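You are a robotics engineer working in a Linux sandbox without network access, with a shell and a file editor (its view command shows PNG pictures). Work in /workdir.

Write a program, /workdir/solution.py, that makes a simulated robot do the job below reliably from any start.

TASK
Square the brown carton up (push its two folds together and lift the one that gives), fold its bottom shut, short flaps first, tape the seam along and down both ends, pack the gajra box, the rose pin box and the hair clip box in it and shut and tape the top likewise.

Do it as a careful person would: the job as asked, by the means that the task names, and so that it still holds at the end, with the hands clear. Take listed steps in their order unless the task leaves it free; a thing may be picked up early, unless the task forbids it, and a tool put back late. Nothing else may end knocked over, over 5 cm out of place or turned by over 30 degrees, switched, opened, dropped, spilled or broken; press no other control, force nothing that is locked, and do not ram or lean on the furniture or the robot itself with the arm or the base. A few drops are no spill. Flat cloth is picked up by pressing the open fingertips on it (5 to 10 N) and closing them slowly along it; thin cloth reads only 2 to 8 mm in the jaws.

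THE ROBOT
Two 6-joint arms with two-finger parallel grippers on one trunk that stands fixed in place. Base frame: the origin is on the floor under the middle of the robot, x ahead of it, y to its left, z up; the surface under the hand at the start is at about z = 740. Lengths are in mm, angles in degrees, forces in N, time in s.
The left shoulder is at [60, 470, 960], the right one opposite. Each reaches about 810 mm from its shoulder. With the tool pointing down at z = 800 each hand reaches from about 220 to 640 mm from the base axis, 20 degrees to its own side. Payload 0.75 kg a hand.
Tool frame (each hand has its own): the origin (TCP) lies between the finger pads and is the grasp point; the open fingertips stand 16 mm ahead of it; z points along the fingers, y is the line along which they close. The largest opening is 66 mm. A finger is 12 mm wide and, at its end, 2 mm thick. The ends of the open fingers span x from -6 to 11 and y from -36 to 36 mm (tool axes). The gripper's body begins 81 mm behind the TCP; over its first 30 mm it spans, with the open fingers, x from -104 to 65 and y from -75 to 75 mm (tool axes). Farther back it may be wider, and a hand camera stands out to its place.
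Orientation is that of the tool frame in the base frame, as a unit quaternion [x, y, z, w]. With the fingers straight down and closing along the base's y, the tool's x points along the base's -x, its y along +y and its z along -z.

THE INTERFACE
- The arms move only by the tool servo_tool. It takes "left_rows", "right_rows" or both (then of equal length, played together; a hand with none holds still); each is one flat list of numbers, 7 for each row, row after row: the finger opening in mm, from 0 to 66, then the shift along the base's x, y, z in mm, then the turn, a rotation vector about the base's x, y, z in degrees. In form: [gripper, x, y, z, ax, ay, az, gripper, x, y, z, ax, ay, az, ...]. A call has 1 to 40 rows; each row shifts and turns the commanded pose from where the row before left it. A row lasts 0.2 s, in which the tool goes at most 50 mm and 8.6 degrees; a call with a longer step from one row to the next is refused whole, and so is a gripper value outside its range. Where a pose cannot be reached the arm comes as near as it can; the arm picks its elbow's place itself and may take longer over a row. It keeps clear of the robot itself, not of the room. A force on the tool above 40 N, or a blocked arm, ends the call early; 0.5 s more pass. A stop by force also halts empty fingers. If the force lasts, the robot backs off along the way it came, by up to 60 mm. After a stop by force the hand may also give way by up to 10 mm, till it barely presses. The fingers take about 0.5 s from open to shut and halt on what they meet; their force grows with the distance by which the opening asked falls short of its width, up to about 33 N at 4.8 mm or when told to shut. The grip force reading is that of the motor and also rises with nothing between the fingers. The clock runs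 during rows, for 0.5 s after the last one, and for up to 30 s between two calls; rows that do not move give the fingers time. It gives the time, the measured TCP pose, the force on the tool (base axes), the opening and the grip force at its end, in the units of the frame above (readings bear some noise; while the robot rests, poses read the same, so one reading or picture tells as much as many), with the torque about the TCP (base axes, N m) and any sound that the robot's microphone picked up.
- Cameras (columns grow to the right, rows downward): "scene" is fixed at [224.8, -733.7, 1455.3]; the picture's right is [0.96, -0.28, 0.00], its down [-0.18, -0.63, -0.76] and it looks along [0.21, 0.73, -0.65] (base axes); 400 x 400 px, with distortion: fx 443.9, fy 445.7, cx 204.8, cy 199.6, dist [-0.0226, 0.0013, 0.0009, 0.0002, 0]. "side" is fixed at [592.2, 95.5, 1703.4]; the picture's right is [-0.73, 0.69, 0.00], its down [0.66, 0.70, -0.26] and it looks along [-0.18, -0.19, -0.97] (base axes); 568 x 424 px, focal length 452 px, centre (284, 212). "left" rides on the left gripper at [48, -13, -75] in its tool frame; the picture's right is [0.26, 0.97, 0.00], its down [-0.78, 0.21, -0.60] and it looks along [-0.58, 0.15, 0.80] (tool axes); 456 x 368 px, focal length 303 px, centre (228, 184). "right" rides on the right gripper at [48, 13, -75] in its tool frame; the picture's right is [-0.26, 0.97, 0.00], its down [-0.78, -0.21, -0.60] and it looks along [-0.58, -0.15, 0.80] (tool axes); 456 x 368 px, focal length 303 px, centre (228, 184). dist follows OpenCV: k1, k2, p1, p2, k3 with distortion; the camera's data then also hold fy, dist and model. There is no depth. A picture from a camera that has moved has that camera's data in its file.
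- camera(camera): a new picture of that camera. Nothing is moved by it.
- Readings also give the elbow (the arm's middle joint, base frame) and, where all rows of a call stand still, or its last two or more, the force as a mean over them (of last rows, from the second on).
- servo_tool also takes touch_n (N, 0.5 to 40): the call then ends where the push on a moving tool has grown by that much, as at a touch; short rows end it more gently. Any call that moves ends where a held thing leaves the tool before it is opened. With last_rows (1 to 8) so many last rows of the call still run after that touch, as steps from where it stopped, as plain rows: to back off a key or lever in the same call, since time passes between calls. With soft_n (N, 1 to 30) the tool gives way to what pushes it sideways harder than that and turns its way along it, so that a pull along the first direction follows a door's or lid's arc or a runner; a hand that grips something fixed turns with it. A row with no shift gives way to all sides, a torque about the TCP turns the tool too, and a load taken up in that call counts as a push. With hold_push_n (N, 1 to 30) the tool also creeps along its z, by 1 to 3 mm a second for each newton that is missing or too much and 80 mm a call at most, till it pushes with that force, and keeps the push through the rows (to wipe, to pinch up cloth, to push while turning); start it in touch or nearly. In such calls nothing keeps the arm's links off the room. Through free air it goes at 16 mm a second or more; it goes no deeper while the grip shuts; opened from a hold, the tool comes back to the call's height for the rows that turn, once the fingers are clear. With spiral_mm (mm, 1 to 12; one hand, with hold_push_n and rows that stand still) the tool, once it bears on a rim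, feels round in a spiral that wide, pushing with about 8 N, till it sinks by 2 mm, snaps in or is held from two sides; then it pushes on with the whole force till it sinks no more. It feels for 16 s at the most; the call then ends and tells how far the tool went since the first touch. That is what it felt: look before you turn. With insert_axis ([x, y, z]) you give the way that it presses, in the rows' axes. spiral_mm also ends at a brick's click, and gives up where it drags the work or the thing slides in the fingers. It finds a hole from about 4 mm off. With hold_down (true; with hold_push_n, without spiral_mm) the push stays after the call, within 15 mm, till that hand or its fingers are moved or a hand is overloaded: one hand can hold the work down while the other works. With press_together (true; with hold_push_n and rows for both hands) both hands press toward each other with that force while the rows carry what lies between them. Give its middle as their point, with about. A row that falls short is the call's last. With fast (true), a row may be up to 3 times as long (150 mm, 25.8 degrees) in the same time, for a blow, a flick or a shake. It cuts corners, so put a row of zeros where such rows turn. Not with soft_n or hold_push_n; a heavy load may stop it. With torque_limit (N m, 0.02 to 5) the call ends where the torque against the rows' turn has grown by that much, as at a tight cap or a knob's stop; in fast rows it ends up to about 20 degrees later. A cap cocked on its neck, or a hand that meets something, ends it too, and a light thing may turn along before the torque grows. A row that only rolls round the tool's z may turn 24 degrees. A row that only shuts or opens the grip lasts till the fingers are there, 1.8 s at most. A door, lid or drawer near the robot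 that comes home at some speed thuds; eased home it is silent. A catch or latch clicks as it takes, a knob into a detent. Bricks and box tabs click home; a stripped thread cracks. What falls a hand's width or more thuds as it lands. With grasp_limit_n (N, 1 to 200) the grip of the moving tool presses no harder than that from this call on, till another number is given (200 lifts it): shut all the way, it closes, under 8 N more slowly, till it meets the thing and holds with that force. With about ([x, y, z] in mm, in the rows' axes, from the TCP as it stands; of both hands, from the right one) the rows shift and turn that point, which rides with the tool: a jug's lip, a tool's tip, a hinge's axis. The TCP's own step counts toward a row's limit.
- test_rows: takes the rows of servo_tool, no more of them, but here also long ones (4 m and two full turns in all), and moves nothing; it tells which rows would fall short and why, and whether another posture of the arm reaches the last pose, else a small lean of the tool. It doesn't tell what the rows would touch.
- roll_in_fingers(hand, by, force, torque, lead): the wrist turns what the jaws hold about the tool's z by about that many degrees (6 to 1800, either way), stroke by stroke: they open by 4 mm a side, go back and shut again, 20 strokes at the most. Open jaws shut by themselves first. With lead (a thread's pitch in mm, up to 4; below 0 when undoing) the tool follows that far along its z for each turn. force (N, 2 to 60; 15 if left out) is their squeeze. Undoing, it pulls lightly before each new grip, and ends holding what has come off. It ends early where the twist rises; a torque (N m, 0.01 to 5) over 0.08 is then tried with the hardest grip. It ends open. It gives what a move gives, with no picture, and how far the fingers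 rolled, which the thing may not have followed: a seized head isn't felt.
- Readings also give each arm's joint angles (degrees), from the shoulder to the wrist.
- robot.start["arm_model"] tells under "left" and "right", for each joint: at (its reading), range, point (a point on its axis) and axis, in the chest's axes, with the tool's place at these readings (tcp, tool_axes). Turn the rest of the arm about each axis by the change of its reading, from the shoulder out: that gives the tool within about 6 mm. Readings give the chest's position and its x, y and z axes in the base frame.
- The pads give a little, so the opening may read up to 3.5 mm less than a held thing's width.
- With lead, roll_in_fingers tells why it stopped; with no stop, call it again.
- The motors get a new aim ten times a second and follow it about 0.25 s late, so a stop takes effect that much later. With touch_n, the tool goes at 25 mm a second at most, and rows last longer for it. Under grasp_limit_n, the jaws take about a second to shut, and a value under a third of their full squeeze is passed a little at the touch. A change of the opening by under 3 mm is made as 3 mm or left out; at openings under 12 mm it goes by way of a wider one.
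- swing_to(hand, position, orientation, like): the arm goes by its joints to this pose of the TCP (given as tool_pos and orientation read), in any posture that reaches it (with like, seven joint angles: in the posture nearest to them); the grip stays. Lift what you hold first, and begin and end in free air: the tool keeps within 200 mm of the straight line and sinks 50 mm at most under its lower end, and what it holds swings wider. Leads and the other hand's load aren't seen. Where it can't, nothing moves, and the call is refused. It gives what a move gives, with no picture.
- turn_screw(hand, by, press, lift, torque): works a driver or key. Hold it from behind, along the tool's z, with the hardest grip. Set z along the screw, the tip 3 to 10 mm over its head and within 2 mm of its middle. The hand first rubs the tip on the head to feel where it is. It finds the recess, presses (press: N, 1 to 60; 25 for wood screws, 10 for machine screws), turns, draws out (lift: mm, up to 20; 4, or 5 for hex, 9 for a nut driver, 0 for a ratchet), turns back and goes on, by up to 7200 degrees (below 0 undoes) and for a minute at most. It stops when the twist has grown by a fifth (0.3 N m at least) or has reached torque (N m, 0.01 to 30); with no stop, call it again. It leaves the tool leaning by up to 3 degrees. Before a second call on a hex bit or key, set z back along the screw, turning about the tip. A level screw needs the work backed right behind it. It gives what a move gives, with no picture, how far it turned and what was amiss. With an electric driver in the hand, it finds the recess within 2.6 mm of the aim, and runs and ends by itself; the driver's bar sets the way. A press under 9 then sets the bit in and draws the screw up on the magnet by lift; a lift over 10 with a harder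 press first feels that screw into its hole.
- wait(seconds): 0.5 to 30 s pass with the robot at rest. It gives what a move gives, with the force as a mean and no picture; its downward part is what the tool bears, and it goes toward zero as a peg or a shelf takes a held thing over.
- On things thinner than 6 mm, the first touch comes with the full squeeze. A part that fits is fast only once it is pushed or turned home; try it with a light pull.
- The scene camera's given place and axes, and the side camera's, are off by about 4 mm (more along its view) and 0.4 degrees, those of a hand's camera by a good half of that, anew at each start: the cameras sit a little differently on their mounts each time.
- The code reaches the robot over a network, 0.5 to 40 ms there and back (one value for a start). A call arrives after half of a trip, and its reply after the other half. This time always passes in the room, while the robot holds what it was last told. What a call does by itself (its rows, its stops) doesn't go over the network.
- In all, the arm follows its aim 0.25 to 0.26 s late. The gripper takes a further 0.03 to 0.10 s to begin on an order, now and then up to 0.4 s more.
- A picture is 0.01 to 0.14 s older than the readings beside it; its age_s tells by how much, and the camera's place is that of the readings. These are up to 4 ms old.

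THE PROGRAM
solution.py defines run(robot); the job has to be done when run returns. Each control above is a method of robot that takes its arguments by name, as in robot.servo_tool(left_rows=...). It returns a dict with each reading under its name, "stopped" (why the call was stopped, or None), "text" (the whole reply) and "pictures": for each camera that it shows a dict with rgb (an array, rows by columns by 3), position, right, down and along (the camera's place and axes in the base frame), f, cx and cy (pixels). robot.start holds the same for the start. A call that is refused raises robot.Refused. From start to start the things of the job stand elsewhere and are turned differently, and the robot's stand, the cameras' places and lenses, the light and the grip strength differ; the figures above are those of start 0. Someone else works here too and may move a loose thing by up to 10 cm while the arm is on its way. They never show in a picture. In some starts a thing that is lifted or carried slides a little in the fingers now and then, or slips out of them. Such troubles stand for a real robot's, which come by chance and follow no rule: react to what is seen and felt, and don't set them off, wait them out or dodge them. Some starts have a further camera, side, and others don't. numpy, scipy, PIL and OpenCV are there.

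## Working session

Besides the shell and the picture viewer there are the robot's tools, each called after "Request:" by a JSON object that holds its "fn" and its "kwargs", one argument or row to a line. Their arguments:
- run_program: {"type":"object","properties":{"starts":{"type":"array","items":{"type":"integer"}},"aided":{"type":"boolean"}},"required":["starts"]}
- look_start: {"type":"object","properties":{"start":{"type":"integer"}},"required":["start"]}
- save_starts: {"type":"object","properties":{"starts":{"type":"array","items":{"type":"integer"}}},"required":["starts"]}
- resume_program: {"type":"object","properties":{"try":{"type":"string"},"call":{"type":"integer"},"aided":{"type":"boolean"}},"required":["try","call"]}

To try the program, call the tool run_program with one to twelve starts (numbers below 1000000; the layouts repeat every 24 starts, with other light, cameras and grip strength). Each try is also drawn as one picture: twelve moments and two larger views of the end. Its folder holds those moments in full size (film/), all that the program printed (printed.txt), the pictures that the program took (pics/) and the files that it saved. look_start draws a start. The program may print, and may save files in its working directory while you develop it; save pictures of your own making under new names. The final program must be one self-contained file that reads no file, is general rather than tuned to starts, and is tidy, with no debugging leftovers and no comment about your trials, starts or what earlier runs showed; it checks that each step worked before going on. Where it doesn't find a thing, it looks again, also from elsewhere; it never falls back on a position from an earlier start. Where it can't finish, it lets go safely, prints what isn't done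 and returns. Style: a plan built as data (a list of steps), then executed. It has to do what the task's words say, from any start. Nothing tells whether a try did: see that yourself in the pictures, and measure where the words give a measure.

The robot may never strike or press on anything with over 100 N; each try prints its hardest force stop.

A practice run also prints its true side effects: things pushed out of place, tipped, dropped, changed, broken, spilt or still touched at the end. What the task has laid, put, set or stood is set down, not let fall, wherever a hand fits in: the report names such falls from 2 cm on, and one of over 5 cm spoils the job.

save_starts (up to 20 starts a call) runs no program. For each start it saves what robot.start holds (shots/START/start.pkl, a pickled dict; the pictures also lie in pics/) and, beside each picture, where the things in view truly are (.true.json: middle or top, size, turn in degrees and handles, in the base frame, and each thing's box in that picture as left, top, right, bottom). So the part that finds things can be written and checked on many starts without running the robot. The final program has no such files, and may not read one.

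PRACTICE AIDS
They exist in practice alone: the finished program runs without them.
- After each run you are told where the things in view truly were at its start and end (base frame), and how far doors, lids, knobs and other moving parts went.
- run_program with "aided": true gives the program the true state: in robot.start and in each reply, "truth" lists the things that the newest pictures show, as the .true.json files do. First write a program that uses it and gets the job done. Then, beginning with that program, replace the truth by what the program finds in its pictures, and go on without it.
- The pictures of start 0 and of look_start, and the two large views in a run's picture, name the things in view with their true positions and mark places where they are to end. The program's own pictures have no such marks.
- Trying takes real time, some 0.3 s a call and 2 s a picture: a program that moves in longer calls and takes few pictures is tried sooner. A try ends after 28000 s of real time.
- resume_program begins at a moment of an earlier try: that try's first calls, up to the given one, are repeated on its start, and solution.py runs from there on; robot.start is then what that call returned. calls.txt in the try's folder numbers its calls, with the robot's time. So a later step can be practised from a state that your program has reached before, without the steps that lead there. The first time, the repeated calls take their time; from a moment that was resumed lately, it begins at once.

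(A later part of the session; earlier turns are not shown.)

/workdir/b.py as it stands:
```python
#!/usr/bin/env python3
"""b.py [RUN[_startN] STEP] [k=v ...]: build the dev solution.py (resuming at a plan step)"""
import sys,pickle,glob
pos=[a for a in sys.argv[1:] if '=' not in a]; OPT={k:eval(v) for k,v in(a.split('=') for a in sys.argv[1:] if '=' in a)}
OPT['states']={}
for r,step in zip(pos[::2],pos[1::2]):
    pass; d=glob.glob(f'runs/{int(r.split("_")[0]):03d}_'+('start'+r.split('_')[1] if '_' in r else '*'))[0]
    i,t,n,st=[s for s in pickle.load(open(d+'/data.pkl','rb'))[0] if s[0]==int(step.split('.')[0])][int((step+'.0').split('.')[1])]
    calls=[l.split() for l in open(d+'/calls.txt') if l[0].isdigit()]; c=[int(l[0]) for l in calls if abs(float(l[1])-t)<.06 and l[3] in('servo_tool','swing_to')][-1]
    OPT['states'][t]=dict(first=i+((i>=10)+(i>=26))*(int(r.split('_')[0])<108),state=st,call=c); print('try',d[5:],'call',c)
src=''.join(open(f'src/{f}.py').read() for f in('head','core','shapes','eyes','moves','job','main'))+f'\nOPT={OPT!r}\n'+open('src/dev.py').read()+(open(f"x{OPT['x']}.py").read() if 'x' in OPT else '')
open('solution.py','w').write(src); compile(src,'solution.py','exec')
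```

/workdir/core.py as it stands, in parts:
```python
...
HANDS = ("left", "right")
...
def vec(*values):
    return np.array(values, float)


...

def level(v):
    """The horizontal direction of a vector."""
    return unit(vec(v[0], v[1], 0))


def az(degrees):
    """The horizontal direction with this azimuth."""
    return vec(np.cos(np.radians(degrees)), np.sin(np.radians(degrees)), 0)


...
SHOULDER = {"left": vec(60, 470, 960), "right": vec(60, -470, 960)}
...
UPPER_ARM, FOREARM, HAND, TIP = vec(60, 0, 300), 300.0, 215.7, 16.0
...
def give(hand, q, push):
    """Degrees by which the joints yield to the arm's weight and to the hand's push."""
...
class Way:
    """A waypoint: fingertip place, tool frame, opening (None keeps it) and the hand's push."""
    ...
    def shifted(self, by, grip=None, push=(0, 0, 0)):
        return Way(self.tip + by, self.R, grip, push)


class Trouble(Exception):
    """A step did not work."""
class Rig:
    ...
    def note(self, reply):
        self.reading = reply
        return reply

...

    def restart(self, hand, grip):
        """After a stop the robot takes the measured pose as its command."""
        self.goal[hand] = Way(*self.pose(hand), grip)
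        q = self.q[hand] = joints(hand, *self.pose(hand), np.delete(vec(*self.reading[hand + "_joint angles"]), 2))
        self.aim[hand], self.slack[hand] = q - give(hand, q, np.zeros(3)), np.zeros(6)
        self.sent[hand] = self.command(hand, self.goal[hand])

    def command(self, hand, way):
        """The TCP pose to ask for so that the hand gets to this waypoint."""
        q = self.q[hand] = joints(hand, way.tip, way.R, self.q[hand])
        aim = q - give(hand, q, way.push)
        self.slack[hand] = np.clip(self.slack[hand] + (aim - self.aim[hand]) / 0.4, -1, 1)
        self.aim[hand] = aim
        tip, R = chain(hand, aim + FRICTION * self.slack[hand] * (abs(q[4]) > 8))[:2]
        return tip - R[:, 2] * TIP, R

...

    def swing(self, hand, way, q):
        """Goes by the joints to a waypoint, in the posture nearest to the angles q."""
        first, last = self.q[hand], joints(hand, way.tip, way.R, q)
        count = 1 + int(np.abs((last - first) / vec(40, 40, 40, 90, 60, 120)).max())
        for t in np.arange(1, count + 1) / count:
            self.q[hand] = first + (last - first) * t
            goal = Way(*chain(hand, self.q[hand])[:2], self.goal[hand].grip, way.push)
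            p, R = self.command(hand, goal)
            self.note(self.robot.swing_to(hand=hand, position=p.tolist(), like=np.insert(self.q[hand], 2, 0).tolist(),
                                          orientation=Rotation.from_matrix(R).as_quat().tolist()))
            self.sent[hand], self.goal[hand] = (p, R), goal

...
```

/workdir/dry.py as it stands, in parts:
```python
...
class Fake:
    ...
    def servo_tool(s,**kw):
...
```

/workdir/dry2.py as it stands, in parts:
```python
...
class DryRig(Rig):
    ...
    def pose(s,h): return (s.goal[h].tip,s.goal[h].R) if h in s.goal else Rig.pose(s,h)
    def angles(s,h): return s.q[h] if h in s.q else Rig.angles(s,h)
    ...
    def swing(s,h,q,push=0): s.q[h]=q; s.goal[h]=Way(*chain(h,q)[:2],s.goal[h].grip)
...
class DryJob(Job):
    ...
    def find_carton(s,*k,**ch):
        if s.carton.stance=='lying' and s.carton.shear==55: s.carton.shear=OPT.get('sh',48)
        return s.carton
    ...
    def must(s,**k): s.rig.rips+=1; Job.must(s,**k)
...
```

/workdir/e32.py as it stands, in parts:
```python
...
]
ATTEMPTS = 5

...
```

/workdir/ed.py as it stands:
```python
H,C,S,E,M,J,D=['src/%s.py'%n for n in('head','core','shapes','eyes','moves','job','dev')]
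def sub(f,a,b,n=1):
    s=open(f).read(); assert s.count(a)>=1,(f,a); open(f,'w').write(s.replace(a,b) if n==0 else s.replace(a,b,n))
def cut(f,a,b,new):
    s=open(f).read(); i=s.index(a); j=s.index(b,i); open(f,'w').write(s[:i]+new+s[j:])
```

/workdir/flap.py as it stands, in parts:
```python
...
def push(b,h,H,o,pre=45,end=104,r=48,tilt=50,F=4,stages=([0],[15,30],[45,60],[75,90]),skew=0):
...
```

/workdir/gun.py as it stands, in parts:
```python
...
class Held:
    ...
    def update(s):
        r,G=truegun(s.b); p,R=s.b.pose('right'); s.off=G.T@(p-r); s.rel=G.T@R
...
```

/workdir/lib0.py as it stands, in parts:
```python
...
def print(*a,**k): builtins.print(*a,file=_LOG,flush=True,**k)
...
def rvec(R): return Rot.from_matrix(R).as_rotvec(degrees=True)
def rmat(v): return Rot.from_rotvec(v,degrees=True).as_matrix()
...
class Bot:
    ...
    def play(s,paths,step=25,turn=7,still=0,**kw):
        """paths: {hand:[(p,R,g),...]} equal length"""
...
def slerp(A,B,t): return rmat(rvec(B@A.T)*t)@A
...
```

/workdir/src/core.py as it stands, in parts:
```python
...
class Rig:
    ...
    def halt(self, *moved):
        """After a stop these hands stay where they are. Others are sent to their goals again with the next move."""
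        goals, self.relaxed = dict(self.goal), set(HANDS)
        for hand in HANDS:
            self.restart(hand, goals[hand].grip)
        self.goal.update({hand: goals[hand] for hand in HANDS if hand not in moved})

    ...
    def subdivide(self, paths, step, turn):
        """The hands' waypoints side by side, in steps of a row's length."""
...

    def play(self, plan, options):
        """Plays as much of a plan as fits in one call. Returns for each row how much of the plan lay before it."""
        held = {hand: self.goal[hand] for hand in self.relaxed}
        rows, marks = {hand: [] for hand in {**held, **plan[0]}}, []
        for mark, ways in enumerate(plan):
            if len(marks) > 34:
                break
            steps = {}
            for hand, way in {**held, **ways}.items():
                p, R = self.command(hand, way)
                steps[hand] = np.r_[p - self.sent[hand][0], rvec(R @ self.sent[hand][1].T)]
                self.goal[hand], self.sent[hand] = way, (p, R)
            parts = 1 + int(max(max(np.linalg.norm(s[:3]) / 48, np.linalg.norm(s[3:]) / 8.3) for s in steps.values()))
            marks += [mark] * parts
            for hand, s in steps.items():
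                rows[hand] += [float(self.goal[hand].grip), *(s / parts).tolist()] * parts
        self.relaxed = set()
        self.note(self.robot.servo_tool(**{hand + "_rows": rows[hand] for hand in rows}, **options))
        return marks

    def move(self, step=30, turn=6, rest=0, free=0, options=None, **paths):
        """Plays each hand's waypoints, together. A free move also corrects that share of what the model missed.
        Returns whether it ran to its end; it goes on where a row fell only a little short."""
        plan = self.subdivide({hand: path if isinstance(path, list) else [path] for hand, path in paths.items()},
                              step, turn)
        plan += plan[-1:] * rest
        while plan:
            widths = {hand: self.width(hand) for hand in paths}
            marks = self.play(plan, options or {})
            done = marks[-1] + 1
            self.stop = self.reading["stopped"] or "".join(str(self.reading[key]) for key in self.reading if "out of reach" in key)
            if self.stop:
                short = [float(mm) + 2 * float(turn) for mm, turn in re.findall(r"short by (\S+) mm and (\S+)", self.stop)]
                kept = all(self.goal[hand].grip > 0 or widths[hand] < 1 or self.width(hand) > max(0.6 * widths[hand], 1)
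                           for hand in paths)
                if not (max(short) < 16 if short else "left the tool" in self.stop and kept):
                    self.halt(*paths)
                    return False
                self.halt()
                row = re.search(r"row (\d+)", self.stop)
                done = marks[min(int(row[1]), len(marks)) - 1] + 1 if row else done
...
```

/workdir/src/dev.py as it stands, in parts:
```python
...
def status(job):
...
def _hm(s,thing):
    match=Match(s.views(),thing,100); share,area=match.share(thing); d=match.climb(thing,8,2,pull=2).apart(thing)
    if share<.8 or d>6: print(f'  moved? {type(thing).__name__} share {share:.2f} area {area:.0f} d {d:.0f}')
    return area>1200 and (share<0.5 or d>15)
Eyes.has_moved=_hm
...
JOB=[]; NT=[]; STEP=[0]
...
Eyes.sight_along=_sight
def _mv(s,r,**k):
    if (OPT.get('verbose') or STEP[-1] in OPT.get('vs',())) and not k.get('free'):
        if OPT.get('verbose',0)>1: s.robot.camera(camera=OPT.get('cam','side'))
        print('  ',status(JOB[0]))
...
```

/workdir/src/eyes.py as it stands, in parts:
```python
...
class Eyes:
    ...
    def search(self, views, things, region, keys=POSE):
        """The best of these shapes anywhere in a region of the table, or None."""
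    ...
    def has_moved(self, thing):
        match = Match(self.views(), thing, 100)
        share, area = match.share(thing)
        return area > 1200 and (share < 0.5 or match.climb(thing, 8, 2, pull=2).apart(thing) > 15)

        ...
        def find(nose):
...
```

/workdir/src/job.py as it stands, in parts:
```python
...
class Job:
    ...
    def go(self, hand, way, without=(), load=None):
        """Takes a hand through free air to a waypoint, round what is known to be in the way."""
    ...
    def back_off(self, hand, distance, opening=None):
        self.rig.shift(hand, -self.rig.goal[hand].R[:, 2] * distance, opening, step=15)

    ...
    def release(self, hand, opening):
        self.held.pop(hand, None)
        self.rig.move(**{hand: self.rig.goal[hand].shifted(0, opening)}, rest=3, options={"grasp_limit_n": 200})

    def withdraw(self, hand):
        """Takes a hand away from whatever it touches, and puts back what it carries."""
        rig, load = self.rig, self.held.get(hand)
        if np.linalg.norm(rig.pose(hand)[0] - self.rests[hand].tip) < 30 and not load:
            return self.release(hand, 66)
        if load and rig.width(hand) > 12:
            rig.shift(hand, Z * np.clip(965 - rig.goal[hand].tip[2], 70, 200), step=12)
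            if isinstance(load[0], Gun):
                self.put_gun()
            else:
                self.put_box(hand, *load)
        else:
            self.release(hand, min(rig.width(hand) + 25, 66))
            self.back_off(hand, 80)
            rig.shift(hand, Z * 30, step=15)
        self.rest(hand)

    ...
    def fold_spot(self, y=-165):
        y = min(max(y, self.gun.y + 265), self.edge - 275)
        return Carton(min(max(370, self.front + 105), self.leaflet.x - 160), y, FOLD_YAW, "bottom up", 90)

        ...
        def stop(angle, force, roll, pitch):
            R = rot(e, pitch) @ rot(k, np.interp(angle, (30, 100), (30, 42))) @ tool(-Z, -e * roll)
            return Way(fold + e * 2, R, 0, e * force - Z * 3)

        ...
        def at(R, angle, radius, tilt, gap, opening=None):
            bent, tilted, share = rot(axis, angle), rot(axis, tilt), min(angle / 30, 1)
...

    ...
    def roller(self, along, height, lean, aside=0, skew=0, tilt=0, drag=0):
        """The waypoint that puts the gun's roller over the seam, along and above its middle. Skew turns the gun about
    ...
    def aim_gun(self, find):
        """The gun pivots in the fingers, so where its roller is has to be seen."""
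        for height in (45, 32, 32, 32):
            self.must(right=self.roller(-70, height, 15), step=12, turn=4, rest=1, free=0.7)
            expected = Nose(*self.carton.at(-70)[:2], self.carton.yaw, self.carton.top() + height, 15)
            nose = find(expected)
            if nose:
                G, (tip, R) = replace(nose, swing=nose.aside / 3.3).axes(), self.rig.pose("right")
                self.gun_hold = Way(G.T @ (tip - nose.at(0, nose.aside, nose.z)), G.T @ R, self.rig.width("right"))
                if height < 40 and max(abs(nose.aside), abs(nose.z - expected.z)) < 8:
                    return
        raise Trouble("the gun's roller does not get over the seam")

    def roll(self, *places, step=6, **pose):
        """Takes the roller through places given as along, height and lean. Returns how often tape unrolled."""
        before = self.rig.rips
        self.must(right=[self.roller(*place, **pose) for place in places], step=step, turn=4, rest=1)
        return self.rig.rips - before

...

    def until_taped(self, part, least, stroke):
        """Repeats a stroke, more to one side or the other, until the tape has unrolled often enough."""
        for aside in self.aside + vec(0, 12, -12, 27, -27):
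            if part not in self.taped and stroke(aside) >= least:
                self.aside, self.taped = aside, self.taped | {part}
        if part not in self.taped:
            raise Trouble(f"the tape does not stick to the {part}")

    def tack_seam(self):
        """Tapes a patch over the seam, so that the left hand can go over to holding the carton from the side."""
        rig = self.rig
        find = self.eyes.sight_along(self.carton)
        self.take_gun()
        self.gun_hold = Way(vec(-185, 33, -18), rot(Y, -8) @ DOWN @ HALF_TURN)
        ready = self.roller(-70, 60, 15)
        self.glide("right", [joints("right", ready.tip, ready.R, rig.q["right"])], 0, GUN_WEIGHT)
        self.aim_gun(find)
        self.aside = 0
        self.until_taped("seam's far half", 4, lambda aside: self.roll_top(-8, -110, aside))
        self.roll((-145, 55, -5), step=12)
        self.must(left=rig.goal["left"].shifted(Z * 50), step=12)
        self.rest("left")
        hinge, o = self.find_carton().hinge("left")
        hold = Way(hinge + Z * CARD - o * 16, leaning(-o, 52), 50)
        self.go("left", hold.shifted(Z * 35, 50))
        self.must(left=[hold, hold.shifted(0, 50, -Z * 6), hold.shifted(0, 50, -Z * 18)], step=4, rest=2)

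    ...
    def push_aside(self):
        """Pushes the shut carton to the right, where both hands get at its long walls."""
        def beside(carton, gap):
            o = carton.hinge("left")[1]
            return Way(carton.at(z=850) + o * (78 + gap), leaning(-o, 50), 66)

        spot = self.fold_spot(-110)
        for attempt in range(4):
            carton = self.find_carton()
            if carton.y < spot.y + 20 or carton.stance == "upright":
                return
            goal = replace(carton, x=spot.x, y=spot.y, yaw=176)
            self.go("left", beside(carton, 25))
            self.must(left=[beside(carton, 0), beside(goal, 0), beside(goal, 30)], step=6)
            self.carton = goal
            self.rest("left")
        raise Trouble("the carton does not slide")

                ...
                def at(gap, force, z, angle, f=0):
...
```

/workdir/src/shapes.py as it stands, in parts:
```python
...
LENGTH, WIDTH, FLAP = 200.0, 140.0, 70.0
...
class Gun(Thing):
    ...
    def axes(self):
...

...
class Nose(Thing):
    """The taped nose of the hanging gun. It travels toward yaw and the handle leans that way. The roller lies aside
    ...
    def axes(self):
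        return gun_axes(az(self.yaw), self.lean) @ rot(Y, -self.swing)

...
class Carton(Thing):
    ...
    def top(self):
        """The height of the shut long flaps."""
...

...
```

```bash
cd /workdir; cat ed.py; cat > e63.py <<'E'
from ed import *
sub(C,'''    def restart(self, hand, grip):
        """After a stop the robot takes the measured pose as its command."""
        self.goal[hand] = Way(*self.pose(hand), grip)
        q = self.q[hand] = self.angles(hand)
        self.aim[hand], self.slack[hand] = q - self.zero[hand] - give(hand, q, np.zeros(3)), np.zeros(6)
        self.sent[hand] = self.command(hand, self.goal[hand])
''','''    def restart(self, hand, grip, push=(0, 0, 0)):
        """Reckons a hand's command from its measured pose."""
        goal = self.goal[hand] = Way(*self.pose(hand), grip, push)
        q = self.q[hand] = self.angles(hand)
        self.aim[hand], self.slack[hand] = q - self.zero[hand] - give(hand, q, goal.push), np.zeros(6)
        self.sent[hand] = self.command(hand, goal)
''')
sub(C,'''        """After a stop these hands stay where they are. Others are sent to their goals again with the next move."""''',
'''        """A stop ends both hands' push. Those that did not move are sent to their goals again with the next move."""''')
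sub(C,'''    def command(self, hand, way):''','''    def fall_short(self):
        """Takes back the commands that an arm could not follow. Returns whether they missed by only a little."""
        worst, self.q = 0, {hand: self.angles(hand) for hand in HANDS}
        for hand, mm, turn in re.findall(r"(\\w+) hand out of reach.*short by (\\S+) mm and (\\S+)", self.reading["text"]):
            (p, R), goal = self.sent[hand], self.goal[hand]
            self.restart(hand, goal.grip, goal.push)
            shift, twist = self.sent[hand][0] - p, rvec(self.sent[hand][1] @ R.T)
            self.sent[hand] = (p + at_most(shift, float(mm)), rmat(at_most(twist, float(turn))) @ R)
            worst = max(worst, float(mm) + 2 * float(turn))
        return worst < 16

    def command(self, hand, way):''')
sub(C,'''def level(v):''','''def at_most(v, length):
    return v * min(1, length / (np.linalg.norm(v) + 1e-9))


def level(v):''')
cut(C,'''    def play(self, plan, options):''','''    def swing(self''','''    def play(self, plan, options):
        """Plays as much of a plan as fits in one call. Returns the rest of it."""
        held = {hand: self.goal[hand] for hand in self.relaxed}
        rows, trail = {hand: [] for hand in {**held, **plan[0]}}, []
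        while plan and len(trail) < 35:
            self.goal.update(plan[0])
            plan, ends = plan[1:], {hand: self.command(hand, self.goal[hand]) for hand in rows}
            steps = {hand: (p - self.sent[hand][0], rvec(R @ self.sent[hand][1].T)) for hand, (p, R) in ends.items()}
            parts = 1 + int((np.linalg.norm(list(steps.values()), axis=2) / (48, 8.3)).max())
            for _ in range(parts):
                for hand, (shift, turn) in steps.items():
                    rows[hand] += np.r_[self.goal[hand].grip, shift / parts, turn / parts].tolist()
                    self.sent[hand] = (self.sent[hand][0] + shift / parts, rmat(turn / parts) @ self.sent[hand][1])
                trail.append((plan, dict(self.goal), dict(self.sent)))
        reply = self.note(self.robot.servo_tool(**{hand + "_rows": rows[hand] for hand in rows}, **options))
        self.stop = reply["stopped"] or "".join(str(reply[key]) for key in reply if "out of reach" in key)
        row = re.search(r"row (\\d+)", self.stop)
        plan, self.goal, self.sent = trail[:int(row[1]) if row else None][-1]
        self.relaxed = set()
        return plan

    def move(self, step=30, turn=6, rest=0, free=0, options=None, **paths):
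        """Plays each hand's waypoints, together. A free move also corrects that share of what the model missed.
        Returns whether it ran to its end. It goes on where a row fell a little short or a grip only gave a little."""
        plan = self.subdivide({hand: path if isinstance(path, list) else [path] for hand, path in paths.items()},
                              step, turn)
        plan += plan[-1:] * rest
        while plan:
            widths = {hand: self.width(hand) for hand in paths}
            plan = self.play(plan, options or {})
            if self.reading["stopped"]:
                lost = any(self.goal[hand].grip == 0 and width > 1 and self.width(hand) < max(0.6 * width, 1)
                           for hand, width in widths.items())
                if lost or "left the tool" not in self.stop:
                    self.halt(*paths)
                    return False
                self.halt()
            elif self.stop and not self.fall_short():
                return False
        for hand in paths if free and not self.stop else ():
            (tip, R), goal, (p, S) = self.pose(hand), self.goal[hand], self.sent[hand]
            miss = tip - R[:, 2] * TIP - goal.tip + goal.R[:, 2] * TIP
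            self.sent[hand] = (p + miss * free, S @ slerp(np.eye(3), goal.R.T @ R, free))
        return True

''')
sub(E,'share < 0.5 or match.climb','share < 0.3 or match.climb')
sub(D,'share<0.5 or d>15','share<0.3 or d>15')
sub(D,'if share<.8 or d>6','if share<.6 or d>8')
sub(J,'''            self.release(hand, min(rig.width(hand) + 25, 66))
            self.back_off(hand, 80)
            rig.shift(hand, Z * 30, step=15)
''','''            away = Z if rig.goal[hand].push[2] < -14 else -rig.goal[hand].R[:, 2]
            self.release(hand, min(rig.width(hand) + 25, 66))
            rig.move(**{hand: [rig.goal[hand].shifted(away * 80 + Z * up) for up in (0, 30)]}, step=15)
''')
cut(J,'''        for height in (45, 32, 32, 32):''','''    def roll(self''','''        for height in (45, 32, 32, 32):
            self.must(right=self.roller(-70, height, 15), step=12, turn=4, rest=1, free=0.7)
            expected = Nose(*self.carton.at(-70)[:2], self.carton.yaw, self.carton.top() + height, 15)
            nose = find(expected)
            if nose and abs(nose.swing - nose.aside / 3.3) < 9:
                G, (tip, R) = replace(nose, swing=nose.aside / 3.3).axes(), self.rig.pose("right")
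                self.gun_hold = Way(G.T @ (tip - nose.at(0, nose.aside, nose.z)), G.T @ R, self.rig.width("right"))
                if height < 40 and max(abs(nose.aside), abs(nose.z - expected.z)) < 8:
                    break
        if self.gun_hold.grip is None:
            raise Trouble("the gun's roller is not to be seen over the seam")

''')
cut(J,'''    def until_taped(self''','''    def tack_seam''','''    def until_taped(self, part, least, stroke):
        """Repeats a stroke, more to one side or the other, until the tape has unrolled often enough."""
        for aside in self.aside + vec(0, 12, -12, 27, -27)[:3 if "wall" in part else 5]:
            if part not in self.taped and stroke(aside) >= least:
                self.aside, self.taped = aside, self.taped | {part}
        if part not in self.taped:
            raise Trouble(f"the tape does not stick to the {part}")

''')
cut(J,'''        spot = self.fold_spot(-110)''','''            self.go("left", beside(carton, 25))''','''        spot = self.fold_spot(-110)
        for attempt in range(4):
            carton = self.find_carton()
            room = carton.at(0, WIDTH / 2 + HAND)[0] - SHOULDER["right"][0]
            if carton.stance == "upright" or carton.y < spot.y + 25 and (room > 210 or carton.y < spot.y - 35):
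                return
            distance = max(carton.y - spot.y, 35)
            yaw = min(carton.yaw + distance / 4, 178 + max(345 - carton.x, 0) / 3)
            x, y, _ = carton.at() + az((carton.yaw + yaw) / 2 + 90) * distance
            goal = replace(carton, x=x, y=y, yaw=yaw)
''')
sub(M.replace('moves','main'),'ATTEMPTS = 5','ATTEMPTS = 8')
sub(D,'''def _mv(s,r,**k):
''','''_TR=open('trace.txt','w')
def _mv(s,r,**k):
    import sys
    f=sys._getframe(2); names=[]
    while f and len(names)<2:
        if f.f_code.co_name not in('g','f','must','_checked','shift','<lambda>','execute'): names.append(f.f_code.co_name)
        f=f.f_back
    builtins.print(STEP[-1],'<'.join(names),status(JOB[0]),s.reading.get('heard',''),s.stop[:60],file=_TR,flush=True)
''')
E
python3 e63.py; OMP_NUM_THREADS=1 timeout 500 ./dry2.py 0 1 2>&1 | tail
```

```text
H,C,S,E,M,J,D=['src/%s.py'%n for n in('head','core','shapes','eyes','moves','job','dev')]
def sub(f,a,b,n=1):
    s=open(f).read(); assert s.count(a)>=1,(f,a); open(f,'w').write(s.replace(a,b) if n==0 else s.replace(a,b,n))
def cut(f,a,b,new):
    s=open(f).read(); i=s.index(a); j=s.index(b,i); open(f,'w').write(s[:i]+new+s[j:])
L1 (9s) 
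L0 (10s) 3 pull
```

```bash
cd /workdir; python3 - <<'E'
from ed import *
sub(C,'''        held = {hand: self.goal[hand] for hand in self.relaxed}
        rows, trail = {hand: [] for hand in {**held, **plan[0]}}, []
''','''        rows, trail = {hand: [] for hand in (*self.relaxed, *plan[0])}, []
''')
E
./b.py cap=8 cap1=5; rm -rf bak/s122; cp -r src bak/s122
```

```text
(no output)
```

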